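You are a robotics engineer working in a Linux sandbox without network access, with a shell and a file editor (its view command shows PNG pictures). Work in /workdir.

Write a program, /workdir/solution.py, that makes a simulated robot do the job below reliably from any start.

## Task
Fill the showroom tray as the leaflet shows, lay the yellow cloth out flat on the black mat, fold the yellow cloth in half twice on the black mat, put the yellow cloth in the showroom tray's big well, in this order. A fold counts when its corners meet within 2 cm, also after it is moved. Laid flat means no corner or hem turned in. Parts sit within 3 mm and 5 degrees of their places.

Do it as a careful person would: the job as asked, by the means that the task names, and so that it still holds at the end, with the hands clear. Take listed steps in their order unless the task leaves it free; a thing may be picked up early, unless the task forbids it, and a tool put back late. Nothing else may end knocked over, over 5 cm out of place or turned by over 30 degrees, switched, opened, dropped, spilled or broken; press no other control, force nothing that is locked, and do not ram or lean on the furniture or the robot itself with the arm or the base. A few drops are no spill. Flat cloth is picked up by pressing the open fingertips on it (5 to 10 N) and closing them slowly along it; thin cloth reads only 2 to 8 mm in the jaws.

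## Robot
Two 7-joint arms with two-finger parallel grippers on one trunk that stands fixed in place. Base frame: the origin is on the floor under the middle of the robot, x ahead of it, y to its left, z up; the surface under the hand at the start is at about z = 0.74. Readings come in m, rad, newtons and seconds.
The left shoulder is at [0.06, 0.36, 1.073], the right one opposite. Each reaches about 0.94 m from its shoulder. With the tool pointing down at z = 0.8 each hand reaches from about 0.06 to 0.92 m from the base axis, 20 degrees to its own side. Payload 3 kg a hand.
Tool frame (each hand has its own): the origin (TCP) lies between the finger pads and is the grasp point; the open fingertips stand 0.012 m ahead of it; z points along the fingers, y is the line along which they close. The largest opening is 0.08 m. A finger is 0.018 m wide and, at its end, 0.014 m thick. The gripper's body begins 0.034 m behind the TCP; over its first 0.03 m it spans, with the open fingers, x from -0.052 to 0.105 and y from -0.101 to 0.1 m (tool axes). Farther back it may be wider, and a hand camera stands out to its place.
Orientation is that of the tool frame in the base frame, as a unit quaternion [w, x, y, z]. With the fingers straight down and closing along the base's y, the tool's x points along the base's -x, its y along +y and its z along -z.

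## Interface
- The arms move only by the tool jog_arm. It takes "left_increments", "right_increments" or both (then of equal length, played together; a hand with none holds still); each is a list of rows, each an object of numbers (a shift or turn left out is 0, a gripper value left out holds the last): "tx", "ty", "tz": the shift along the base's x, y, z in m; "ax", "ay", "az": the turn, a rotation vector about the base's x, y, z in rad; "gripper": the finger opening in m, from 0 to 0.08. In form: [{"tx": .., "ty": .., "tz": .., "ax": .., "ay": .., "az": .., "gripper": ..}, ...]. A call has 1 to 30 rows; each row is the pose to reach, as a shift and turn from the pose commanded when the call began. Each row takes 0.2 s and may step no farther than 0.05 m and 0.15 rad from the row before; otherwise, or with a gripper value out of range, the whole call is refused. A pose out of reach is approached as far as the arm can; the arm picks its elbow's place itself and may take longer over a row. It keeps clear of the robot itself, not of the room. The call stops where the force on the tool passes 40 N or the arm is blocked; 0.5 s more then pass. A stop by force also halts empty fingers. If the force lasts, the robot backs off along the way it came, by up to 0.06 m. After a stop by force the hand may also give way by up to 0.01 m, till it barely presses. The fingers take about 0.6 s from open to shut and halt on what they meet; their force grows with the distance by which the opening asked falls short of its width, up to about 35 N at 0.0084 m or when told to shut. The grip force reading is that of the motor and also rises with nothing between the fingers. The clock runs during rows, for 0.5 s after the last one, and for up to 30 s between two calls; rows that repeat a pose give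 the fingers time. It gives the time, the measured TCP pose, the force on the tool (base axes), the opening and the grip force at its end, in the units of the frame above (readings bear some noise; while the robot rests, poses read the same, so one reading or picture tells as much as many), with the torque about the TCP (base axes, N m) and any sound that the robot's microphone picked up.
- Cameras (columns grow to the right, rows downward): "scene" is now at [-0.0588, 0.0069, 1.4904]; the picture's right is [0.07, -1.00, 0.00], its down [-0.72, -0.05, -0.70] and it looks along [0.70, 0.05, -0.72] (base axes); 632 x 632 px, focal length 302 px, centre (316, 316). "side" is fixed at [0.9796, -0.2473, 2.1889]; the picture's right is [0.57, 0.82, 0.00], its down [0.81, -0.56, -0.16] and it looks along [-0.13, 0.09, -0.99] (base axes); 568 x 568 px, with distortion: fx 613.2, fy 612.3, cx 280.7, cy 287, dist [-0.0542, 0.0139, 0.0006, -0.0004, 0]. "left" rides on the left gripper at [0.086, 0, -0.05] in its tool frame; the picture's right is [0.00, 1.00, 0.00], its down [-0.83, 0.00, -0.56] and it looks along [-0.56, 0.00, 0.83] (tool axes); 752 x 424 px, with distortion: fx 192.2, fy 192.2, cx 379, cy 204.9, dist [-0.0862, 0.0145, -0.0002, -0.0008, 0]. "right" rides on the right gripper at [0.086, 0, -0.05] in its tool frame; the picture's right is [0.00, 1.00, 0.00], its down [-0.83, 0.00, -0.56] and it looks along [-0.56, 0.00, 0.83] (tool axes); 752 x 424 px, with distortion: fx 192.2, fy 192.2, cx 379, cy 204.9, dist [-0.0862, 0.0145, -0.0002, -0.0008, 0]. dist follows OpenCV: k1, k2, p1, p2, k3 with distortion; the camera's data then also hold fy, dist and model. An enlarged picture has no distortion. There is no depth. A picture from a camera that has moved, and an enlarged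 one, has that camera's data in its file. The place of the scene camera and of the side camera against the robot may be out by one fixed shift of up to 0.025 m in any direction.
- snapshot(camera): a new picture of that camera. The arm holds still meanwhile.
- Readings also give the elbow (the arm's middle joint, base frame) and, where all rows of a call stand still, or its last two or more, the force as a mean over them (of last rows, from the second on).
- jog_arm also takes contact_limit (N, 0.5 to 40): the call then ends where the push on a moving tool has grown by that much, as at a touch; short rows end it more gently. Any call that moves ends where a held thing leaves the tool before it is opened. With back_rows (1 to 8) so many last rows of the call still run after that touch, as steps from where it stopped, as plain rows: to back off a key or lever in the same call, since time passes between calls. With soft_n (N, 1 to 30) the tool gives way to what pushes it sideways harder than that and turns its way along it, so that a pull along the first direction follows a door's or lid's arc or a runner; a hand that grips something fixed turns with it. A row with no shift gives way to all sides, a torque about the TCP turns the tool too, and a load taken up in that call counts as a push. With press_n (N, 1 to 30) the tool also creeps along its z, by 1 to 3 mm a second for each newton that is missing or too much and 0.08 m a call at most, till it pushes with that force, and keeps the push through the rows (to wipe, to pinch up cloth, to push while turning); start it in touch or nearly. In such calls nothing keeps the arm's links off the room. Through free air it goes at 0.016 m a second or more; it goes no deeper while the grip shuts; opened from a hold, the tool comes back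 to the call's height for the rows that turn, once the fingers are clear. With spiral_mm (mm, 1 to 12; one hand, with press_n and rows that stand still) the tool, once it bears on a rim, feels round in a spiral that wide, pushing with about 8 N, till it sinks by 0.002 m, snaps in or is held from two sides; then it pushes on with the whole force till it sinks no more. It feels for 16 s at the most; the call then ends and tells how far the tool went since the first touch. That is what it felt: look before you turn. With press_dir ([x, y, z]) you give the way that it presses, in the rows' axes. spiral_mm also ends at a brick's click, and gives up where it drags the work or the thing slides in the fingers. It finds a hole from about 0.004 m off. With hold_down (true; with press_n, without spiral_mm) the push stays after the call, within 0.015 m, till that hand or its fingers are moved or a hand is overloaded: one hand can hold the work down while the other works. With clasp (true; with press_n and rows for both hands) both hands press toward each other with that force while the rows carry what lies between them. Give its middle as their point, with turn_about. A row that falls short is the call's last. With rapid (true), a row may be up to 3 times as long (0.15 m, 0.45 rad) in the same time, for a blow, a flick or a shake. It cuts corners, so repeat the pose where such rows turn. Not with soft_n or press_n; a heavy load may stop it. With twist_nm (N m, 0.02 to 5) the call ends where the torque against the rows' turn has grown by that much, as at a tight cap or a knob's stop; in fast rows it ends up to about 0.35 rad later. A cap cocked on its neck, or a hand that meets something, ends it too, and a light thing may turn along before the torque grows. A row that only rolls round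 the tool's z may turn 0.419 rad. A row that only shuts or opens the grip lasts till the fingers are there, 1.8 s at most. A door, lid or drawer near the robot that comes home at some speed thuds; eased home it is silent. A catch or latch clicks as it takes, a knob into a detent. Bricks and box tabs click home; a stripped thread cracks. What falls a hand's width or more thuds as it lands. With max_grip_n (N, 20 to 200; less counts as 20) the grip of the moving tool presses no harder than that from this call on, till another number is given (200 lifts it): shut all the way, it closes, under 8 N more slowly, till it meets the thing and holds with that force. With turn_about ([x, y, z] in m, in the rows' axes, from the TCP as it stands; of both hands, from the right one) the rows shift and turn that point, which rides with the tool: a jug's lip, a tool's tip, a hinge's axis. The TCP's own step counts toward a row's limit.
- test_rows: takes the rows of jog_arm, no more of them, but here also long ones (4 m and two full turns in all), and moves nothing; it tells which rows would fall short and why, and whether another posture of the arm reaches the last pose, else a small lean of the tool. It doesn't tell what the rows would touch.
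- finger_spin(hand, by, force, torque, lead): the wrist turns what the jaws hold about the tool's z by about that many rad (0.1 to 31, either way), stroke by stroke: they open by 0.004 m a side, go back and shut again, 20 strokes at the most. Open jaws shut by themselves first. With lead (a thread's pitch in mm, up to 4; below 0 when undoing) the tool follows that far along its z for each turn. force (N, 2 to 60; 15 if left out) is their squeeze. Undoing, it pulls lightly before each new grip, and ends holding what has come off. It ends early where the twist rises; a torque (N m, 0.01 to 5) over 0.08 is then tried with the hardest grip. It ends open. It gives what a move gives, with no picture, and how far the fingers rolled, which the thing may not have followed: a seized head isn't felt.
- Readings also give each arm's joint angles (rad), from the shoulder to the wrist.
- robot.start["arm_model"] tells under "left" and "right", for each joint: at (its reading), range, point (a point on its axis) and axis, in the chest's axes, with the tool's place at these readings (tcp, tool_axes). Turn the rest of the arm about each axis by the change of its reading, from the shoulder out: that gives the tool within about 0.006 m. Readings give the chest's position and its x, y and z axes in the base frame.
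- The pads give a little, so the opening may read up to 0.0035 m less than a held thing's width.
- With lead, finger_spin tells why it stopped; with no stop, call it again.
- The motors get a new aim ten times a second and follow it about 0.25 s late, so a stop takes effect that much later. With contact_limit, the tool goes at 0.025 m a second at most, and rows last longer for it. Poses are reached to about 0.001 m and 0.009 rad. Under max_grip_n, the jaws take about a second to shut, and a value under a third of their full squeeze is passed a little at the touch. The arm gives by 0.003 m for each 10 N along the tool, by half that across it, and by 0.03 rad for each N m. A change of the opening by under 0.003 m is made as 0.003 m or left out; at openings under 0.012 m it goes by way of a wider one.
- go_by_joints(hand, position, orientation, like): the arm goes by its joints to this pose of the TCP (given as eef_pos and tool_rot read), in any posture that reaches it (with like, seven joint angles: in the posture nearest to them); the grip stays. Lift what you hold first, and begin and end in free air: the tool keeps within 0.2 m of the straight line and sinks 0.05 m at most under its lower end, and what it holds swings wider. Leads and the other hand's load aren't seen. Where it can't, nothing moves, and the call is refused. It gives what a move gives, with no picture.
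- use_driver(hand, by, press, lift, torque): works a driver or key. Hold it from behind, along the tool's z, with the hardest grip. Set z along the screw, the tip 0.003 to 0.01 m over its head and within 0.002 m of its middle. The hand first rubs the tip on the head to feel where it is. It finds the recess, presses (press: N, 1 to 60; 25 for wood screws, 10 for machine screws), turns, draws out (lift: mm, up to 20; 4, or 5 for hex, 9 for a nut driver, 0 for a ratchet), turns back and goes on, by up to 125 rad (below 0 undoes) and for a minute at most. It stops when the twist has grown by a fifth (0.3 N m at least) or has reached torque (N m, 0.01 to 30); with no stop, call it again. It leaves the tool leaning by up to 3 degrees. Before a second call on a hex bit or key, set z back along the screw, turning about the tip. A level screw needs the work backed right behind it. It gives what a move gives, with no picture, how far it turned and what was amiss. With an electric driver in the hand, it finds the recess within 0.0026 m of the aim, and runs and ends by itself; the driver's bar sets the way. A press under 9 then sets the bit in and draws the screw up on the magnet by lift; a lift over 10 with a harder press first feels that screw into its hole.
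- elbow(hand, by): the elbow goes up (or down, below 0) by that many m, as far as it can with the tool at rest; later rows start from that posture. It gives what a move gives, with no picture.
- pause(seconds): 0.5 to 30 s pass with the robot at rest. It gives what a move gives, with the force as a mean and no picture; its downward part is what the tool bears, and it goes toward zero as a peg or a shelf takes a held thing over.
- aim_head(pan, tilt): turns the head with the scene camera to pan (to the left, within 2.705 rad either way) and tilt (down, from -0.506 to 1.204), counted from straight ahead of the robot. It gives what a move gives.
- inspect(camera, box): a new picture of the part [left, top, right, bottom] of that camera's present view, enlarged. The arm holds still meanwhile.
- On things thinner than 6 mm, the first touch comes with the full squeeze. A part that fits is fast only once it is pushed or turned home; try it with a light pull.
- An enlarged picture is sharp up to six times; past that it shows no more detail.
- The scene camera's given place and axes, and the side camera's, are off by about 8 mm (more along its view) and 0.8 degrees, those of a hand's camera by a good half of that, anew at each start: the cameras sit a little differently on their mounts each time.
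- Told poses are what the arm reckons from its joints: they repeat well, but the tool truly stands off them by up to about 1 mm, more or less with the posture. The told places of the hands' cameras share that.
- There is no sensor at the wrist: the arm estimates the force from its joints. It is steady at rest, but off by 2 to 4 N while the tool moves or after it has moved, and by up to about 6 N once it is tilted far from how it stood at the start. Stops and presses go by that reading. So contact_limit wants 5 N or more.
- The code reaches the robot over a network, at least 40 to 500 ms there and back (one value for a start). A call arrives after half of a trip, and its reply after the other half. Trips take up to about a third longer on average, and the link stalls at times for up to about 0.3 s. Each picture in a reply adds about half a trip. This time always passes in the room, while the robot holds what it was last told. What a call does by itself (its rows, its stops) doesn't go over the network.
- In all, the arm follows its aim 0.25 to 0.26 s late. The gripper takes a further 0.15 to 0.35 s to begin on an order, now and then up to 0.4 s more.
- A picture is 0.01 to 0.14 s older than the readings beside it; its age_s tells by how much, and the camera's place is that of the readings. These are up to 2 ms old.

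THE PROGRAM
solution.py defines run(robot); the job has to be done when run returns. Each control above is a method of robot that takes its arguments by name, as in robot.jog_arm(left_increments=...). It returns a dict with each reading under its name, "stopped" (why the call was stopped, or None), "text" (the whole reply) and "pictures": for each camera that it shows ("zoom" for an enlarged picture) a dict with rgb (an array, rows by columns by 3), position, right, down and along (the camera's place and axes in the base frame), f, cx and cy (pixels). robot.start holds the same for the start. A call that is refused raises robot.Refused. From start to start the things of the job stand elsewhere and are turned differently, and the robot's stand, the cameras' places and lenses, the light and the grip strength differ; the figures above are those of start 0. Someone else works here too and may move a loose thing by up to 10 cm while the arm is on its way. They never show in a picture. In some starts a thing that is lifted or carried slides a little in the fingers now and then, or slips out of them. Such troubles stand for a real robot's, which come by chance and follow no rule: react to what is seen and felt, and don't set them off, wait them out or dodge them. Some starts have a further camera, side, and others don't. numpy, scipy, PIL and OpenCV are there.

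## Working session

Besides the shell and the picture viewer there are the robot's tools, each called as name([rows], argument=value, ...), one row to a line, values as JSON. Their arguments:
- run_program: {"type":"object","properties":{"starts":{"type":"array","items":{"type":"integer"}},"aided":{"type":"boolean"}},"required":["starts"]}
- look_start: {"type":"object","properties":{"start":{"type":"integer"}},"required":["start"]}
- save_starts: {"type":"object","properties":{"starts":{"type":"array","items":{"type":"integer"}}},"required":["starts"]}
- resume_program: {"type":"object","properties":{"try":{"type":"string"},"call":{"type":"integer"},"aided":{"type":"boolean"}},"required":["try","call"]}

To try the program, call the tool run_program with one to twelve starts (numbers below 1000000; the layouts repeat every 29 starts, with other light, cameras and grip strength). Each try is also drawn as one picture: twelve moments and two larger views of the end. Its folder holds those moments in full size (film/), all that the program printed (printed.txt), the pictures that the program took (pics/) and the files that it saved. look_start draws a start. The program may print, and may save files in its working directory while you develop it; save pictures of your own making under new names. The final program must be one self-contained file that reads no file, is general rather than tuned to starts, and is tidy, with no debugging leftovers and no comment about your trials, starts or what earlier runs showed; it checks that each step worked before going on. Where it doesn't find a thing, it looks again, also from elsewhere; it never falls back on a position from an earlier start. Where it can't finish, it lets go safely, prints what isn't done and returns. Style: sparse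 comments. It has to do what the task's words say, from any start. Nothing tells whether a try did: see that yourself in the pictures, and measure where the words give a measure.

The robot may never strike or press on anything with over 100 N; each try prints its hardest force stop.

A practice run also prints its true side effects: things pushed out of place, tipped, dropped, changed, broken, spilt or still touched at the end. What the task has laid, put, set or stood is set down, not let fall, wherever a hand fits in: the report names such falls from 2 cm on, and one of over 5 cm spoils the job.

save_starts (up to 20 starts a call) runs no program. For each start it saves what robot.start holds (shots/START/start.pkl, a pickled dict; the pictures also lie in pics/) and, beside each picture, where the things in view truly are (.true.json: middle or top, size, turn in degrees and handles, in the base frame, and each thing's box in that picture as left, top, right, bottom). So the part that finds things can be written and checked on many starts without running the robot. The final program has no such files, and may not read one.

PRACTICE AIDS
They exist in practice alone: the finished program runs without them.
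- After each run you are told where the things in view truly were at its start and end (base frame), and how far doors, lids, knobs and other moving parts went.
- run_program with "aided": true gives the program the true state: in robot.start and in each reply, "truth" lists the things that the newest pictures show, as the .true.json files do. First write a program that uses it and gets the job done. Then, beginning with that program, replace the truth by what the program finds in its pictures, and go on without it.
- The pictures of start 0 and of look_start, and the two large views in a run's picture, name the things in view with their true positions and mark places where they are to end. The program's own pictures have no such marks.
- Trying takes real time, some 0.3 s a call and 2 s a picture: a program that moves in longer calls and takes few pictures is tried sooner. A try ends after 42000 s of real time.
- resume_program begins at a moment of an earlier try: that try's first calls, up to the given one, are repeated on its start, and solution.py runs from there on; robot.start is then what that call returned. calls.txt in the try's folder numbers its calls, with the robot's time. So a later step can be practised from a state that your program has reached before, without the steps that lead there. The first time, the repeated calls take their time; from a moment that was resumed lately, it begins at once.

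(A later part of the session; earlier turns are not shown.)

View /workdir/tmp/m1.png

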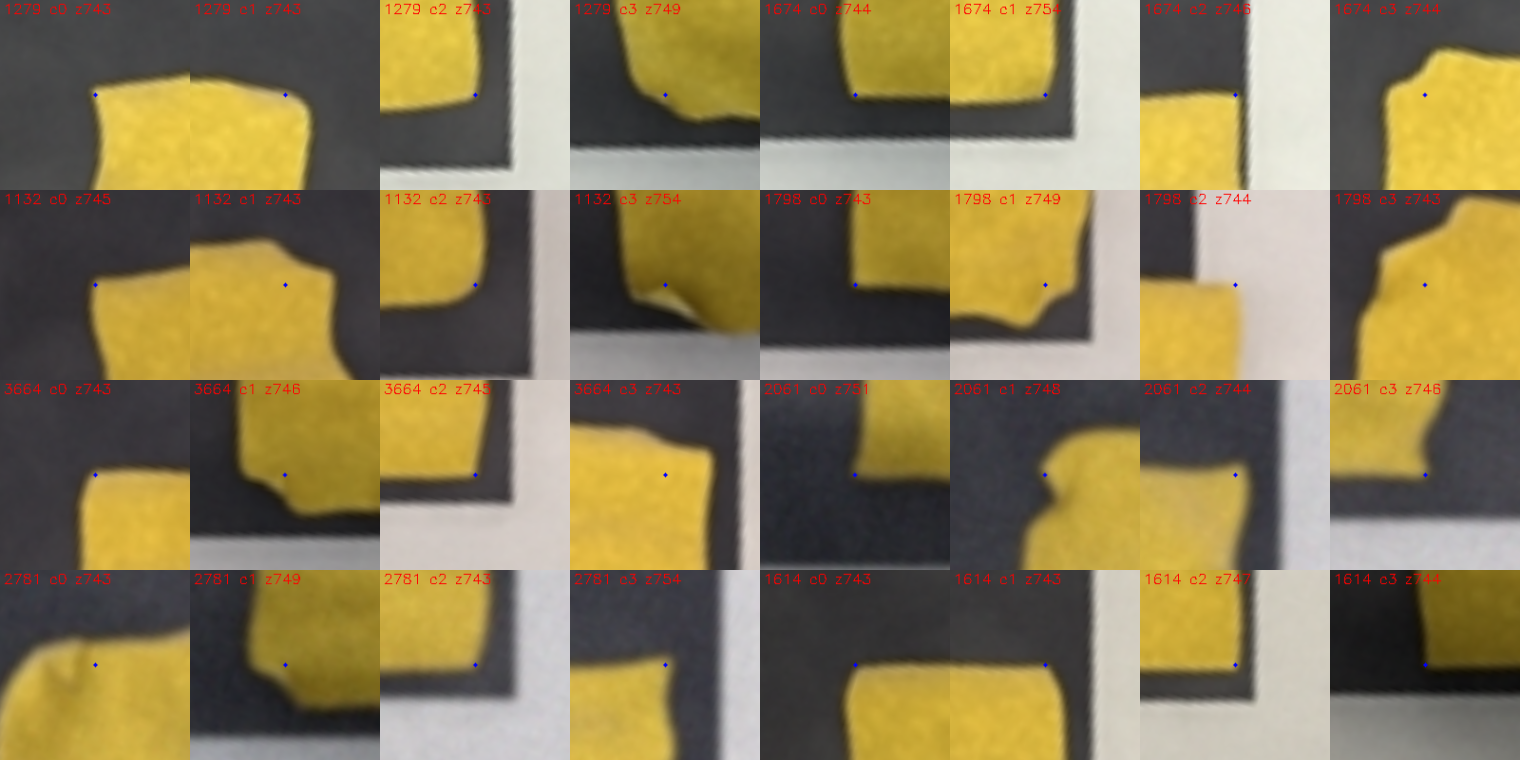

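```bash
cd /workdir && wc -l src/*.py && cat src/e_cloth.py
```

```text
   338 src/a_core.py
   467 src/b_see.py
   315 src/c_room.py
   525 src/d_tray.py
   674 src/e_cloth.py
    41 src/f_main.py
  2360 total


# ---------------------------------------------------------------- seeing the cloth

SIDE, CELL, FRINGE = 0.27, 0.001, 0.002
AHEAD, LEFT = np.eye(2)
Tip = collections.namedtuple('Tip', 'pos inward merit index')


class Outline:
    """The rim of the yellow area that a view shows at this height, anticlockwise in steps of a millimetre.

    Its corners are the outermost points near right, far right, far left and near left.
    """

    def __init__(self, view, z, middle):
        grid = mesh(middle - 0.33, middle + 0.33, CELL)
        pixels = view.project(np.dstack([grid, np.full(grid.shape[:2], z)]))
        shown = view.sees(pixels, 1) & (sample(hand_mask(view), pixels) == 0)
        mask = ((sample(tint(view, 'yellow'), pixels) > 0.5) & shown).astype(np.uint8)
        mask = cv2.morphologyEx(mask, cv2.MORPH_CLOSE, np.ones((3, 3), np.uint8))
        rims = cv2.findContours(mask, cv2.RETR_EXTERNAL, cv2.CHAIN_APPROX_NONE)[0]
        rim = max(rims, key=cv2.contourArea, default=np.zeros((1, 1, 2), np.int32))
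        self.arm, self.z, self.area = view.camera.arm, z, cv2.contourArea(rim) * CELL ** 2
        self.found = self.area > 0.004
        if not self.found:
            return
        self.middle = grid[cv2.drawContours(0 * mask, [rim], 0, 1, cv2.FILLED) > 0].mean(0)
        self.whole = ndimage.binary_erosion(shown, iterations=3)[rim[:, 0, 1], rim[:, 0, 0]].mean() > 0.98
        loop = grid[rim[:, 0, 1], rim[:, 0, 0]][np.arange(-1, len(rim))]
        run = np.r_[0, np.cumsum(np.linalg.norm(np.diff(ndimage.gaussian_filter1d(loop, 1, axis=0), axis=0), axis=1))]
        self.points = np.stack([np.interp(np.arange(0, run[-1], CELL), run, loop[:, k]) for k in range(2)], -1)
        self.tips = [self.tip(view, k) for k in self.bends()]
        axis = along(wrap(math.radians(cv2.minAreaRect((self.points / CELL).astype(np.float32))[2]), QUARTER))
        self.corners = np.array([self.points[np.argmax(self.points @ (ahead * axis + left * perp(axis)))]
                                 for ahead, left in ((-1, -1), (1, -1), (1, 1), (-1, 1))])
        hems = np.roll(self.corners, -1, axis=0) - self.corners
        depth = np.min([(self.points - a) @ perp(unit(hem)) for a, hem in zip(self.corners, hems)], axis=0)
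        self.sides, self.dent, self.bulge = np.linalg.norm(hems, axis=1), depth.max(), -depth.min()
        self.across = unit(hems[1] - hems[3])
        self.ahead = -perp(self.across)

    def stretch(self, first, last):
        return self.points[np.arange(first, last + 1) % len(self.points)]

    def bends(self):
        back, ahead = (np.roll(self.points, n, axis=0) - self.points for n in (14, -14))
        turn = np.arctan2(ahead[:, 0] * back[:, 1] - ahead[:, 1] * back[:, 0], -(ahead * back).sum(1))
        return np.flatnonzero((turn > 0.5) & (turn == ndimage.maximum_filter1d(turn, 25, mode='wrap')))

    def tip(self, view, k):
        """A bend of the rim, with a merit that tells how much it looks like one of the cloth's own corners."""
        sides, rough = [], 0.0
        for points in (self.stretch(k + 3, k + 28), self.stretch(k - 28, k - 3)):
            _, spread, axes = np.linalg.svd(points - points.mean(0))
            sides.append(axes[0] * np.sign(axes[0] @ (points.mean(0) - self.points[k])))
            rough += spread[1] / 5
        blunt = math.acos(np.clip(sides[0] @ sides[1], -1, 1)) - QUARTER
        patch = self.points[k] + lattice(*[np.linspace(0.006, 0.036, 11)] * 2) @ np.array(sides)
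        light = sample(cv2.blur(view.rgb[..., 0], (3, 3)), view.project(np.c_[patch, np.full(len(patch), self.z)]))
        shade = light.std() / max(light.mean(), 1)
        merit = math.exp(-(blunt / (0.5 if blunt > 0 else 1.0)) ** 2 - (rough / 0.004) ** 2 - (shade / 0.12) ** 2)
        return Tip(self.points[k], unit(sides[0] + sides[1]), merit, k)

    def edge_point(self, direction, start=None):
        """Where a line from the middle leaves the cloth in this direction."""
        offsets = self.points - (self.middle if start is None else start)
        return self.points[np.argmax(offsets @ direction - 30 * np.abs(offsets @ perp(direction)))] - FRINGE * direction

    def shortfall(self):
        """How far the rim stays short of the corners of the flat cloth that fits it best."""
        half = SIDE / 2 + 0.0005
        place = optimize.least_squares(lambda p: rim_distance((self.points - p[:2]) @ rot_z(p[2])[:2, :2], (half, half), 0),
                                       [*self.middle, heading(self.ahead)], loss='cauchy', f_scale=0.002).x
        corners = place[:2] + lattice((-half, half), (-half, half)) @ rot_z(-place[2])[:2, :2]
        return np.linalg.norm(corners[:, None] - self.points, axis=-1).min(1).max()

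    def foothold(self, direction):
        """A spot far out in this direction, and an opening, at which both fingertips stand well on the cloth."""
        rim = self.points.astype(np.float32)
        for opening, ahead in itertools.product((0.07, 0.04, 0.01), np.arange(0.2, -0.01, -0.005)):
            spot, aside = self.middle + ahead * direction, (opening / 2 + 0.007) * perp(direction)
            if all(cv2.pointPolygonTest(rim, tuple(map(float, tip)), True) > 0.02 for tip in (spot - aside, spot + aside)):
                break
        return spot, opening


def top_corner(view, corner, out):
    """The corner of a packet's top layer, which is the smooth area that the first hem bounds."""
    grid = corner[:2] + mesh((-0.05, -0.04), (0.015, 0.04), CELL / 4) @ np.array([out, perp(out)])
    pixels = view.project(np.dstack([grid, np.full(grid.shape[:2], corner[2])]))
    yellow = sample(tint(view, 'yellow'), pixels) > 0.5
    slope = ndimage.gaussian_gradient_magnitude(np.log(sample(view.rgb, pixels).sum(-1) + 10.0), 1.2)
    inside = np.s_[:40, 120:200]
    areas = ndimage.label(ndimage.binary_opening(yellow & (slope < 0.012 + 2.5 * np.median(slope[inside])), iterations=3))[0]
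    top = grid[areas == 1 + np.bincount(areas[inside].ravel(), minlength=2)[1:].argmax()]
    return max(top, key=out.dot, default=grid[0, 0])


def front_edge(view, mat, table):
    """How far ahead the table begins: at the first big change of colour on this side of the mat."""
    grid = mesh(mat.pos[:2] - [MAT.half[0] + 0.15, 0.15], mat.pos[:2] + [-MAT.half[0] - 0.012, 0.15], 0.002)[::-1]
    pixels = view.project(np.dstack([grid, np.full(grid.shape[:2], table)]))
    colours = sample(view.rgb, pixels).astype(float)
    clear = view.sees(pixels, 1) & (sample(hand_mask(view), pixels) == 0) & (sample(tint(view, 'yellow'), pixels) < 0.1)
    clear &= clear[:5].all(0)
    change = np.linalg.norm(colours - np.median(colours[:5], axis=0), axis=-1)
    steps = np.flatnonzero((((change > 35) & clear).sum(1) > 0.6 * clear.sum(1)) & (clear.sum(1) > 15))
    return [grid[step, 0, 0] for step in steps[:1]]


# ---------------------------------------------------------------- handling the cloth

SPLAY = 0.28  # by which hands that work side by side lean apart
LEVEL = np.array([0, -1.5, 0])  # the tilt that points the fingers ahead
CLAMP = np.array([-QUARTER, -SPLAY, 0])  # the right hand's angles before that tilt
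WAY_IN = (0.035, 0.07, 0.16, 0), (0.045, 0.07, 0.14, 0.5), (0.045, 0.06, 0.11, 1), (0.045, 0.015, -0.007, 1), (0, 0, -0.007, 1)
PACKET_OVER = 0.036  # how far the packet's corners hang over the table's edge to be clamped


class Hands:
    """Moves with cloth in the fingers. A grip is the fingertips' offset from the held middle, and the hand's angles."""

    def __init__(self, room):
        self.room, self.rig = room, room.rig
        self.surface, self.push = room.mat.pos[2], 0
        self.bench = np.array([room.mat.pos[0] - 0.05, max(0.03, room.tray.pos[1] + 0.27)])

    def toe(self, arm, spot, yaw, pitches):
        """The pose with the fingertips' lowest edge on this spot, at the first of these pitches in reach."""
        for pitch in pitches:
            toe = tool_rot([yaw, pitch, 0]) @ [-0.009 * np.sign(pitch), 0, TIP]
            pose = arm.unwrap(np.r_[at(spot, self.surface + 0.001) - toe, yaw, pitch, 0])
            if min(arm.slack([pose, raised(pose, 0.05)])) > 0.008:
                return pose
        return None

    def held(self, grips, middle, rise, tilt=0 * UP):
        """Poses for these grips; a hand leans toward its shoulder as far as it must to get there."""
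        poses = {}
        for arm, (offset, angles) in grips.items():
            point, axis = at(middle + offset, self.surface + rise), at(perp(along(arm.azimuth(middle + offset))), 0)
            for lean in np.arange(0, 0.31 + min(3 * rise, 0.4) + max(tilt @ axis, 0), 0.05):
                rot = rot_vec(-lean * axis) @ rot_vec(tilt) @ tool_rot(angles)
                poses[arm] = np.r_[point - TIP * rot[:, 2], tool_angles(rot, angles[0])]
                if arm.slack(poses[arm]) > 0.015:
                    break
        return poses

    def fits(self, poses):
        return all(pose is not None and arm.slack(pose) > 0.005 and
                   min(self.room.gaps(arm, raised(pose, 0.004), 0.04, self.room.parts).values()) > 0
                   for arm, pose in poses.items())

    def grips(self, arms):
        """The held middle and the grips, as the hands stand."""
        tips = {arm: (arm.pos + TIP * arm.rot[:, 2])[:2] for arm in arms}
        middle = np.mean(list(tips.values()), axis=0)
        return middle, {arm: (tips[arm] - middle, arm.angles.copy()) for arm in arms}

    @staticmethod
    def turned(grips, by):
        return {arm: (rot_z(by)[:2, :2] @ offset, angles + [by, 0, 0]) for arm, (offset, angles) in grips.items()}

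    def rise(self, arms, by=0.1):
        return self.rig.go({arm: [raised(arm.pose, min(by, 0.02)), raised(arm.pose, by)] for arm in arms}, speed=0.1)

    def withdraw(self):
        """Bring both hands up and well apart."""
        rig = self.rig
        low = [arm for arm in rig.arms if arm.pos[2] < self.surface + 0.1]
        if low:
            self.rise(low)
        line = (rig.left.pos - rig.right.pos)[:2]
        if line[1] < 0.3:
            rig.go({arm: [moved(arm.pose, arm.side * (0.02 * unit(line) + aside * LEFT), aside / 5) for aside in (0, 0.12)]
                    for arm in rig.arms})

    def approach(self, poses, opening):
        """Bring the open hands over these poses; tell whether they got there."""
        room, rig = self.room, self.rig
        self.withdraw()
        for arm in rig.arms:
            if arm not in poses:
                room.park(arm)
        for arm, pose in poses.items():
            if not room.travel(arm, moved(pose, arm.side * 0.12 * LEFT * (len(poses) - 1), 0.13), opening):
                return False
        return rig.go({arm: [raised(pose, 0.06)] for arm, pose in poses.items()}, opening=opening)

    def land(self, poses, force):
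        """Press the fingertips down with this force, over and above what the arms read in free air."""
        if not self.rig.go({arm: [raised(pose, 0.006)] for arm, pose in poses.items()}, speed=0.07):
            return False
        self.push = force + float(np.clip(max(arm.read('ft_force')[2] for arm in poses), 0, 5))
        for _ in range(3):
            self.press(poses, [next(iter(poses)).opening] * 5)
            note('landed', self.push, poses)
            if min(arm.read('ft_force')[2] for arm in poses) > self.push - 2.5:
                break
        return not self.rig.last['stopped']

    def jaws(self, arms, openings, shift=0 * UP, **options):
        rows = [dict(zip(('gripper', 'tx', 'ty', 'tz'), map(float, (opening, *(shift * k / len(openings))))))
                for k, opening in enumerate(openings, 1)]
        for arm in arms:
            arm.opening = float(openings[-1])
        return self.rig.jog(dict.fromkeys(arms, rows), max_grip_n=200, **options)

    def press(self, arms, openings):
        return self.jaws(arms, openings, press_n=self.push, press_dir=[0, 0, -1])

    def rub(self, arm, *shifts):
        """Move the landed fingertips slowly along, pressing."""
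        return arm.go(*[moved(arm.pose, shift) for shift in shifts], speed=0.025, press_n=self.push, press_dir=[0, 0, -1])

    def shut(self, arms):
        """Close the landed fingers slowly, and lift them clear."""
        if self.press(arms, np.r_[np.arange(next(iter(arms)).opening, 0, -0.005)[1:], 0, 0, 0])['stopped']:
            self.press(arms, [0] * 4)
        self.rise(arms, 0.012)
        note('pinched', *[arm.width for arm in arms])

    def pinch(self, poses, toward=None):
        """Gather the top layer between the fingertips; a hand that misses tries again, a little toward that point."""
        empty, opening = poses, 0.04
        if not self.approach(poses, opening):
            return False
        for force in (5.5, 7.5, 9):
            if not self.land(empty, force):
                break
            self.shut(empty)
            empty = {arm: pose if toward is None else moved(pose, 0.012 * unit(toward - pose[:2]))
                     for arm, pose in empty.items() if not self.holds(arm)}
            if not empty:
                return True
            for arm in empty:
                arm.grip(opening)
        self.let_go(poses)
        return False

    @staticmethod
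    def holds(arm):
        return 0.0008 < arm.width < 0.02

    def let_go(self, arms):
        self.jaws(arms, np.maximum((0.012, 0.02, 0.025, 0.025, 0.025), max(arm.opening for arm in arms)))
        self.rise(arms, 0.05)
        self.rig.go({arm: [raised(arm.pose, 0.05)] for arm in arms}, speed=0.05, opening=0.08)

    def carry(self, grips, *place, **options):
        """Take the held cloth to this middle, rise and tilt; if that fails, put it down."""
        poses = self.held(grips, *place)
        for _ in range(3):
            self.rig.go({arm: [pose] for arm, pose in poses.items()}, **options)
            if not all(map(self.holds, grips)):
                break
            if 'contact_limit' in options or all(norm(arm.pos - pose[:3]) < 0.015 for arm, pose in poses.items()):
                return True
            if not any(arm.lost for arm in grips):
                break
        note('carry failed', self.rig.last['stopped'], *[arm.width for arm in grips])
        self.put_down(list(grips))
        return False

    def put_down(self, arms):
        """Feel the way down to the free part of the table with whatever is still held, and let go."""
        if any(map(self.holds, arms)):
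            middle = self.grips(arms)[0]
            shift, drop = np.maximum(self.bench - middle, (-1, 0)), self.surface + 0.05 - min(arm.pos[2] for arm in arms)
            lift = (0.25 + drop) * (self.room.off_tray(middle) < 0.05)
            for step in (at(0 * shift, lift), at(shift + 0.04 * AHEAD, 0), at(-0.12 * AHEAD, drop - lift)):
                self.rig.go({arm: [arm.pose + np.r_[step, 0, 0, 0]] for arm in arms}, speed=0.05, contact_limit=12)
< truncated lines 282-432 >
...       options.append((merit - 0.5 * (1 + self.moves) ** 2 * shift.any(), spots, way, shift))
        return max(options, key=lambda option: option[0], default=None)

    def spread(self, cloth):
        """Take two tips, pull the cloth taut between them and lay it out."""
        rig, arms, choice = self.rig, self.rig.arms, self.choose(cloth)
        if choice is None or len(self.areas) > 1 and max(self.areas[-2:] + [cloth.area]) < 0.5 * SIDE ** 2:
            return self.fetch(cloth)
        merit, spots, way, shift = choice
        note('pair', round(merit, 2), *spots, way, shift)
        if shift.any():
            return self.move(cloth, shift)
        if not self.pinch(self.stance(spots), toward=cloth.middle):
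            return self.missed.extend(spots)
        middle, grips = self.grips(arms)

        def apart(width, spacing):
            return {arm: (arm.side * spacing / 2 * LEFT, np.array([arm.side * QUARTER, -0.3 * (width < 0.19), 0]))
                    for arm in arms}

        width = 2 * norm(grips[rig.left][0]) - 0.003
        self.areas.append(cloth.area)
        self.where, self.rucks, self.missed, self.moves = self.bench, [], [], 0
        if not (self.carry(grips, middle, 0.12, speed=0.15) and self.carry(apart(width, width), self.bench, 0.3) and
                self.carry(apart(width, 0.36), self.bench, 0.3, speed=0.025, contact_limit=5)):
            return None
        width = 2 * norm(self.grips(arms)[1][rig.left][0]) - 0.008
        length, area = self.hanging(self.bench, 0.3)
        note('taut', round(width, 3), round(length, 3), round(area / SIDE ** 2, 2))
        grips = apart(width, width)
        # Held by a whole hem, it is let go over the table's edge, where the pinched rucks fall open.
        self.over_edge = not self.over_edge and way < 0 and 0.2 < width < SIDE and area > 0.68 * SIDE ** 2 and length > 0.19
        if self.over_edge:
            end, way, tilt = np.array([self.room.front - 0.03, self.home[1]]), -AHEAD, 0.6
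            self.lays += 1
        else:
            ends = [np.array([self.room.front + ahead, self.bench[1] + max(0, width / 2 - 0.13)]) for ahead in np.arange(0.3, 0.23, -0.01)]
            end, way, tilt = next((end for end in ends if self.fits(self.held(grips, end, 0.009))), ends[-1]), AHEAD, 0
            self.rucks = [end + offset for offset, _ in grips.values()]
        self.where = end - 0.11 * way
        if self.lay(grips, end, way, np.clip(length, 0.21, 0.25), tilt):
            self.let_go(arms)
        return None

    def move(self, cloth, shift):
        """Draw the whole cloth along by its leading side."""
        self.moves += 1
        if self.moves < 6 and self.slide(*cloth.foothold(unit(shift)), shift):
            self.where, self.rucks = cloth.middle + shift, [ruck + shift for ruck in self.rucks]
        else:
            self.fetch(cloth)

    def fetch(self, cloth):
        """Lift the cloth by one tip, so that its folds fall open, and lay it out where both hands get at it."""
        tips = [(tip.merit, tip.pos + 0.026 * tip.inward) for tip in cloth.tips] + [(0, cloth.middle)]
        tips.sort(key=lambda tip: sum(norm(tip[1] - other) < 0.03 for other in self.missed) - tip[0])
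        arms = self.rig.arms[::1 if cloth.middle[1] > self.bench[1] - 0.08 else -1]
        for (_, spot), arm, turn in itertools.product(tips, arms, (0, 0.8, 1.6, 2.4)):
            square = heading(spot - cloth.middle) + turn
            pose = self.toe(arm, spot, square, (0, 0.3, 0.6))
            if pose is not None:
                pose[2] += self.room.floor(spot) - self.room.table
            if self.fits({arm: pose}):
                break
        else:
            raise Trouble('the cloth is out of reach')
        note('fetch', arm.name, spot)
        if not self.pinch({arm: pose}, toward=cloth.middle):
            return self.missed.append(spot)
        middle, grips = self.grips([arm])
        end = np.array([self.room.front + 0.13, self.bench[1] + 0.185 + 0.035 * arm.side])
        upright = {arm: (0 * end, arm.angles * [1, 0, 0])}
        upright[arm][1][0] = arm.azimuth(end) + arm.side * np.clip(arm.side * (arm.angles[0] - arm.azimuth(middle)), 1, 4)
        self.where, self.rucks, self.missed, self.areas, self.moves = end - 0.18 * LEFT, [end], [], [], 0
        if self.carry(grips, middle, 0.2, speed=0.12) and self.carry(grips, end - 0.37 * LEFT, 0.38, speed=0.15) and \
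                self.lay(upright, end, LEFT, 0.33, 0):
            self.let_go([arm])
        return None

    # -- folding

    def fold_once(self, cloth):
        """Lift the flat cloth by the middles of its side hems, and lay it down doubled."""
        across, poses = cloth.across, {}
        for arm, middle in zip(self.rig.arms, (cloth.corners[2:].mean(0), cloth.corners[:2].mean(0))):
            spot = cloth.edge_point(arm.side * across, middle) - arm.side * 0.008 * across
            spot += perp(across) * ((middle - spot) @ perp(across))
            poses[arm] = self.toe(arm, spot, heading(arm.side * across), (0, -0.15, -0.3, -0.35))
        if not self.fits(poses):
            return self.move(cloth, self.home - 0.025 * AHEAD - cloth.middle)
        if not self.pinch(poses):
            return None
        middle, grips = self.grips(poses)
        square, brink = self.turned(grips, QUARTER - heading(across)), self.room.front - 0.035 - self.home[0]
        self.where = self.home
        self.over_edge = self.laid = self.folded = self.moves = False
        # Drawn up over the table's edge, the two layers lie down without a tuck.
        if self.carry(grips, middle, 0.145, speed=0.12) and \
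                self.follow(square, self.home, AHEAD, (brink, 0.145, 0), (brink, 0.05, 0.15), (-0.04, 0.022, 0.3), (0, 0.009, 0.3)):
            self.rig.pause(1.5)
            self.take_end(square)
        return None

    def take_end(self, grips):
        """Lay the strip with its left corners over the table's edge, and bring the right hand round to those."""
        room, (left, right), way = self.room, self.rig.arms, along(QUARTER / 2)
        corner = np.array([room.front - 0.032, max(0.08, room.tray.pos[1] + 0.395)])
        end = corner + 0.122 * way - SIDE / 2 * perp(way)
        for share in np.linspace(0, 1, 4):
            slant = self.turned(grips, share * heading(way))
            slant[left] = slant[left][0] * (1 - 0.04 * share), np.array([QUARTER, -SPLAY, 0])
            if not self.carry(slant, (1 - share) * (self.home - 0.07 * AHEAD) + share * (end - 0.25 * way), 0.14, speed=0.1):
                return
        self.where = end - SIDE / 4 * way
        if not self.follow(slant, end, way, (-0.13, 0.095, 0.1), (-0.035, 0.03, 0.15), (0, 0.011, 0.1)):
            return
        self.let_go([right])
        over = self.held({right: (0 * way, CLAMP)}, corner - [0, 0.065], 0.16)[right]
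        right.go(level(right.pose, over[2]), over)
        for _ in range(2):
            strip = Outline(right.camera.zoom(cube(at(corner + 0.05 * AHEAD, self.surface), [0.07, 0.1, 0])), self.surface, corner)
            if not strip.found:
                break
            a, b = (strip.edge_point(side * LEFT, np.array([room.front + 0.004, corner[1]])) for side in (1, -1))
            corner = (a + b) / 2 + perp(a - b) / 2 + 0.004 * LEFT
            note('corner', LAST[0], corner, corner)
            if self.clamp(np.array([room.front - 0.006, corner[1]])):
                middle, grips = self.hoist([left, right], 0.26)
                return grips and self.fold_again(grips, corner - middle, -perp(way))
        self.let_go([left])

    def lying_corner(self, arm, near, outward):
        """The corner of the cloth on the mat that lies farthest out this way, as this hand sees it."""
        grid = mesh(near - 0.05, near + 0.05, CELL)
        points = np.dstack([grid, np.full(grid.shape[:2], self.surface + 0.002)])
        view = arm.camera.zoom(points)
        cloth = grid[ndimage.binary_opening(sample(tint(view, 'yellow'), view.project(points)) > 0.5)]
        out = cloth @ outward
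        corner = cloth[out > out.max() - 0.006].mean(0) + 0.004 * outward if len(cloth) else near
        note('corner', view, near, corner)
        return corner

    def fold_again(self, grips, corner, length):
        """Draw the hanging strip's free end over the table's edge onto the mat, and bring the held end down onto it.

        The held corner's offset and the strip's lengthwise direction are those at which it was taken.
        """
        way, start = along(-0.33), np.maximum(self.room.mat.pos[:2] - MAT.half[:2] + [0.035, 0.14], 0.14)
        self.where = start + 0.07 * way
        if not self.follow(self.turned(grips, heading(way) - heading(length)), start, way, (-0.135, 0.26, 0), (-0.135, 0.035, 0),
                           (0.08, 0.035, 0), (0.175, 0.12, 0), (0.115, 0.117, 0)):
            return
        left, right = (self.lying_corner(arm, start + 0.025 * way + arm.side * SIDE / 4 * perp(way), unit(arm.side * perp(way) - way)) for arm in grips)
        way = unit(way - 2 * perp(unit(left - right)))
        turn = heading(way) - heading(length) + 0.06
        note('turn', heading(way), corner)
        end = right + 0.002 * perp(way) - rot_z(turn)[:2, :2] @ (corner + 0.003 * LEFT)
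        if self.follow(self.turned(grips, turn), end, way, (0.027, 0.045, -0.1), (0.009, 0.016, -0.15)):
            self.unclamp(grips, -along(turn))
            self.folds, self.packets = 2, self.packets + 1

    def shove(self, cloth, by):
        """Push the packet this much nearer to the table's edge; the fingers lean over its fold, so that it can't buckle."""
        arm, way = self.rig.left, unit(cloth.ahead + AHEAD)
        spot = cloth.edge_point(way, cloth.middle - 0.01 * LEFT) + 0.03 * way
        poses = {arm: self.toe(arm, spot, max(-0.4, arm.azimuth(spot) - 0.25), [0.65])}
        if self.fits(poses) and self.approach(poses, 0.07) and self.land(poses, 4):
            start = raised(arm.pose, 0.0015)
            arm.go(start, moved(start, -(by / way[0] + 0.034) * way), speed=0.03)
            note('shoved', self)
            arm.go(raised(arm.pose, 0.004), moved(arm.pose, 0.03 * way, 0.008), speed=0.03)
            self.where = cloth.middle - by * way

    def loose_corner(self, cloth):
        """Where the packet's four corners would be if they didn't droop over the table's edge."""
        hem = cloth.edge_point(-LEFT, np.maximum(cloth.corners[0] + 0.015 * AHEAD, (self.room.front + 0.004, -1)))
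        way = unit(hem - cloth.corners[1] - 0.1 * unit(cloth.corners[2] - cloth.corners[3]))
        return hem + way * ((cloth.corners[3] - hem) @ way)

    def stow(self, cloth, corner):
        """Take the packet by its four corners where they overhang, and lay it out in the big well."""
        room, arm, way = self.room, self.rig.right, along(self.room.tray.yaw + 0.72)
        spot = np.minimum(corner + 0.031 * unit(cloth.corners[2] - corner), (room.front - 0.006, 1))
        grips = {arm: (0 * way, np.array([heading(way) - QUARTER, max(heading(cloth.middle - spot) - SPLAY, -0.2), 0]))}
        note('stow', spot, grips[arm][1])
        if self.approach(self.held({arm: (0 * way, CLAMP)}, spot - WAY_IN[0][:2], 0.1), 0.08) and self.clamp(spot) and \
                self.hoist([arm], 0.21, min(0, 0.17 - spot[1]))[1]:
            self.where = room.tray.pos[:2]
            if self.follow(grips, self.where, way, (-0.11, 0.21, 0), (-0.11, 0.18, 0), (-0.07, 0.148, 0.1),
                           (0.027, 0.045, 0.2), (0.052, 0.02, 0.2)):
                self.unclamp([arm], way, 0.006)

    # -- the whole

    @staticmethod
    def measures(cloth, side, short, long, dent, bulge):
        """Whether the cloth lies as a neat square of this size."""
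        return side - short < cloth.sides.min() and cloth.sides.max() < side + long and cloth.dent < dent and cloth.bulge < bulge

    def flat(self, cloth):
        """Whether no corner or hem is turned in; a cloth that has been laid out many times keeps some waves."""
        return self.measures(cloth, SIDE, 0.012, 0.02, 0.008, 0.012) and cloth.area > SIDE ** 2 and \
            abs(heading(cloth.ahead)) < 0.3 and cloth.shortfall() + cloth.bulge < min(0.015 + 0.0006 * self.lays, 0.02)

    def corners_meet(self, cloth, k):
        """Whether a slanting look at the packet's corner k shows the top layer's corner close to those under it."""
        corner, out = at(cloth.corners[k], cloth.z), unit(cloth.corners[k] - cloth.corners[k - 2])
        target = corner - at(0.017 * out, 0)
        if not self.room.aim(cloth.arm, target, [target + at(far * out, 0.17) for far in (0.15, 0.11, 0.07)]):
            return False
        top = top_corner(cloth.arm.camera.zoom(cube(target, [0.04, 0.04, 0.01])), corner, out)
        rim = cloth.points[np.linalg.norm(cloth.points - corner[:2], axis=1) < 0.03]
        gap = max(((rim - top) @ along(heading(out) + turn)).max() for turn in np.linspace(-0.6, 0.6, 7))
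        note('meet', gap)
        return gap < 0.017 + 0.0015 * self.packets

    def on_mat(self, cloth):
        return self.room.off_mat(cloth.points).max() < 0.008 * bool(self.folds)

    def in_well(self, cloth):
        tray = self.room.tray
        return rim_distance((cloth.points - tray.pos[:2]) @ tray.rot[:2, :2], (0.087, 0.089), 0).max() < 0.01

    def finish(self):
        for _ in range(100):
            cloth = self.look()
            if self.folds == 2 and self.measures(cloth, SIDE / 2, 0.02 + 0.015 * self.folded, 0.018, 0.008, 0.016 + 0.007 * self.folded):
                if self.in_well(cloth) and self.corners_meet(cloth, 2):
                    return
                self.folded = self.folded or self.on_mat(cloth) and self.corners_meet(cloth, 0)
                if self.folded and self.moves < 5 and self.room.off_mat(cloth.middle) < 0.03:
                    corner = self.loose_corner(cloth)
                    short = min(PACKET_OVER + corner[0], cloth.middle[0] - 0.04) - self.room.front
                    self.moves += 1
                    if short < 0.012:
                        self.stow(cloth, corner)
                    else:
                        self.shove(cloth, short + 0.01 * (self.moves > 2))
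                    continue
            self.folds, self.laid = 0, self.flat(cloth) and (self.laid or self.on_mat(cloth))
            if self.room.off_tray(cloth.points).min() < 0:
                self.fetch(cloth)
            elif cloth.points[:, 0].min() < self.room.front + 0.004:
                self.move(cloth, max(0.06, self.home[0] + SIDE / 2 - cloth.edge_point(AHEAD)[0]) * AHEAD)
            elif not self.flat(cloth):
                self.spread(cloth)
            elif not self.laid:
                self.move(cloth, self.room.mat.pos[:2] - MAT.half[:2] + 0.012 - cloth.points.min(0))
            else:
                self.fold_once(cloth)
        raise Trouble('the cloth would not come right')
```

```bash
cd /workdir && sed -n 280,435p src/e_cloth.py
```

```text
    def follow(self, grips, origin, way, *path):
        """Carry the cloth through these steps: distance that way from the origin, rise, and tilt of the hands."""
        return all(self.carry(grips, origin + ahead * way, rise, tilt * at(perp(way), 0), speed=0.08) for ahead, rise, tilt in path)

    def clamp(self, spot):
        """Take all layers that overhang the table's edge here between the level fingers of the right hand."""
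        arm, brink = self.rig.right, np.array([self.room.front - 0.003, spot[1]])
        way_in = [self.held({arm: (-np.array(short), CLAMP)}, brink, rise, tilt * LEVEL)[arm] for *short, rise, tilt in WAY_IN]
        if arm.go(*way_in[:-1], speed=0.12, opening=0.08) and arm.go(way_in[-1], speed=0.04, contact_limit=12):
            note('open', self)
            # The lower finger draws back as it rises, so that it lifts the drooping corners without turning them under.
            self.jaws([arm], np.linspace(0.075, 0.02, 12), at(spot - brink, 0.008))
            self.jaws([arm], (0.015, 0.01, 0.005, 0, 0, 0))
            note('open', self)
            if self.holds(arm):
                return True
        arm.grip(0.08)
        arm.go(*[pose for pose in way_in[-2::-1] if pose[2] > arm.pos[2] - 0.02], speed=0.12)
        return False

    def hoist(self, arms, rise, aside=0.0):
        """Lift the clamped cloth, and turn the right hand's fingers down on the way; tell the held middle and the grips."""
        (middle, grips), right = self.grips(arms), self.rig.right
        for ahead, up, tilt in ((0.01, 0.05, 1), (0.06, 0.12, 0.5), (0.1, rise, 0)):
            grips[right] = grips[right][0], tool_angles(rot_vec(tilt * LEVEL) @ tool_rot(CLAMP), CLAMP[0])
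            if not self.carry(grips, middle + [ahead, aside * (1 - tilt) ** 3], up, speed=0.07):
                return middle, None
        return middle, grips

    def unclamp(self, arms, way, stroke=0.0):
        """Let go so that the clamped flap falls that way, pat it down, and stroke its upper layers out this far."""
        right = self.rig.right
        flap = moved(right.pose, 0.018 * way, -0.004)
        self.jaws(arms, (0.012, 0.02, 0.03, 0.03, 0.03))
        note('open', self)
        self.rig.go({arm: [moved(arm.pose, ahead * way * (arm is right), up) for ahead, up in ((0.015, 0.01), (0.035, 0.05))]
                     for arm in arms}, speed=0.04)
        note('open', self)
        self.rig.go({arm: [raised(flap, 0.054) if arm is right else moved(arm.pose, 0.04 * LEFT)] for arm in arms}, speed=0.04, opening=0)
        self.land({right: flap}, 4)
        note('open', self)
        if stroke:
            self.rub(right, stroke * way)
        right.go(raised(right.pose, 0.05), speed=0.05)
        self.jaws(arms, [0.08])

    def slide(self, spot, opening, shift):
        """Draw the cloth along under the open fingertips."""
        for pitch, arm, turn in itertools.product((0, 0.15, 0.3, 0.45, 0.6), self.rig.arms, (0, math.pi)):
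            start, end = (self.toe(arm, p, heading(shift) + turn, [pitch]) for p in (spot, spot + shift + 0.008 * unit(shift)))
            if self.fits({arm: start}) and self.fits({arm: end}) and abs(start[3] - end[3]) < 1:
                if not (self.approach({arm: start}, opening) and self.land({arm: start}, 4.5)):
                    return False
                self.rub(arm, shift + 0.008 * unit(shift), shift)
                return self.rise([arm], 0.06)
        return False


class Folder(Hands):
    def __init__(self, room):
        super().__init__(room)
        self.where, self.home = room.mat.pos[:2], room.mat.pos[:2] - [0.03, 0.033]
        self.rucks, self.missed, self.areas = [], [], []
        self.folds = self.moves = self.lays = self.packets = 0
        self.over_edge = self.laid = self.folded = False
        self.chance = np.random.default_rng(0)

    # -- looking

    def view_of(self, spot):
        """A picture from straight above, clear of the fingers."""
        room, rig = self.room, self.rig
        arm = rig.left if spot[1] > room.tray.pos[1] + 0.2 else rig.right
        self.withdraw()
        room.park(rig.other(arm))
        yaw = arm.azimuth(spot) - 1.3 * (arm is rig.right)
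        eye = at(spot - 0.1 * along(yaw), self.surface + 0.35)
        room.travel(arm, np.r_[eye - tool_rot([yaw, 0.6, 0]) @ LENS_PLACE, yaw, 0.6, 0], 0.08)
        return arm.camera.zoom(cube(at(spot, self.surface), [0.24, 0.24, 0]))

    def look(self):
        room = self.room
        for self.where in (self.where, room.mat.pos[:2], self.bench, room.tray.pos[:2]):
            for _ in range(3):
                view = self.view_of(self.where)
                cloth = Outline(view, room.floor(self.where) + 0.004, self.where)
                room.fronts += front_edge(view, room.mat, room.table)
                if not cloth.found:
                    break
                off, self.where = norm(cloth.middle - self.where), cloth.middle
                if cloth.whole and off < 0.1:
                    break
            if cloth.found:
                note('look', cloth, self)
                return cloth
        raise Trouble('the cloth was not found')

    def hanging(self, middle, rise):
        """The length and the area of the cloth as it hangs from the hands, seen from the head."""
        points = lattice([middle[0]], middle[1] + np.arange(-0.2, 0.2, 0.004), self.surface + np.arange(rise, 0, -0.004))
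        view = self.rig.head.zoom(points)
        mask = sample(tint(view, 'yellow'), view.project(points)).reshape(100, -1) > 0.5
        note('hanging', view)
        return 0.004 * np.sum(mask.sum(0) > 10), 0.004 ** 2 * mask.sum()

    # -- laying it flat

    def pairs(self, cloth):
        """Ways to take two tips of the cloth: (merit, spots for the left and the right hand, side that they lie on)."""
        for a, b in itertools.permutations(cloth.tips, 2):
            line, span = unit(a.pos - b.pos), norm(a.pos - b.pos)
            way = np.sign((cloth.middle - a.pos) @ perp(line))
            spots = np.array([tip.pos + 0.024 * tip.inward + 0.008 * way * perp(line) for tip in (a, b)])
            if norm(spots[0] - spots[1]) < 0.095 or abs(wrap(heading(spots[0] - spots[1]) - 1.75)) > 1.15:
                continue
            first, last = (a.index, b.index)[::-int(way)]
            between = cloth.stretch(first, last + len(cloth.points) * (last < first))
            notch = np.max((between - a.pos) @ perp(line) * way)
            spoilt = sum(norm(spot - other) < 0.035 for spot in spots for other in self.rucks + self.missed)
            hem = math.exp(-((len(between) * CELL - SIDE) / 0.035) ** 2) * (cloth.area > 0.4 * SIDE ** 2)
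            merit = a.merit + b.merit + (1 + hem) * math.sqrt(a.merit * b.merit) + min(span, SIDE) + 0.5 * hem - \
                25 * notch - 0.5 * (way > 0) - 0.4 * spoilt - 3 * (span > 0.3 and cloth.area > 0.7 * SIDE ** 2)
            yield merit + self.chance.normal(0, 0.2 * (len(self.areas) > 4)), spots, way

    def stance(self, spots):
        """Poses of both hands on these spots, back to back, if there are any."""
        line = spots[0] - spots[1]
        for skew in (0, -0.25, 0.25, -0.5, 0.5, -0.7, 0.7):
            yaw, room = heading(line) + skew, norm(line) * math.cos(skew)
            poses = {arm: self.toe(arm, spot, yaw + math.pi * (arm.side < 0), (0, -0.15, -0.3)[2 * (room < 0.19):])
                     for arm, spot in zip(self.rig.arms, spots)}
            if room > 0.094 and abs(wrap(yaw - 1.75)) < 1 and self.fits(poses):
                return poses
        return None

    def choose(self, cloth):
        """The best pair of tips, with the shift that first brings it within reach."""
        options = []
        for merit, spots, way in sorted(self.pairs(cloth), key=lambda pair: -pair[0])[:8]:
            toward = self.bench - spots.mean(0)
            shifts = [size * unit(toward) for size in np.r_[0, np.arange(0.04, norm(toward) + 0.04, 0.03)]]
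            shift = next((shift for shift in shifts if self.stance(spots + 0.7 * shift)), None)
            if shift is not None:
                options.append((merit - 0.5 * (1 + self.moves) ** 2 * shift.any(), spots, way, shift))
        return max(options, key=lambda option: option[0], default=None)

    def spread(self, cloth):
        """Take two tips, pull the cloth taut between them and lay it out."""
        rig, arms, choice = self.rig, self.rig.arms, self.choose(cloth)
        if choice is None or len(self.areas) > 1 and max(self.areas[-2:] + [cloth.area]) < 0.5 * SIDE ** 2:
            return self.fetch(cloth)
        merit, spots, way, shift = choice
        note('pair', round(merit, 2), *spots, way, shift)
        if shift.any():
            return self.move(cloth, shift)
```

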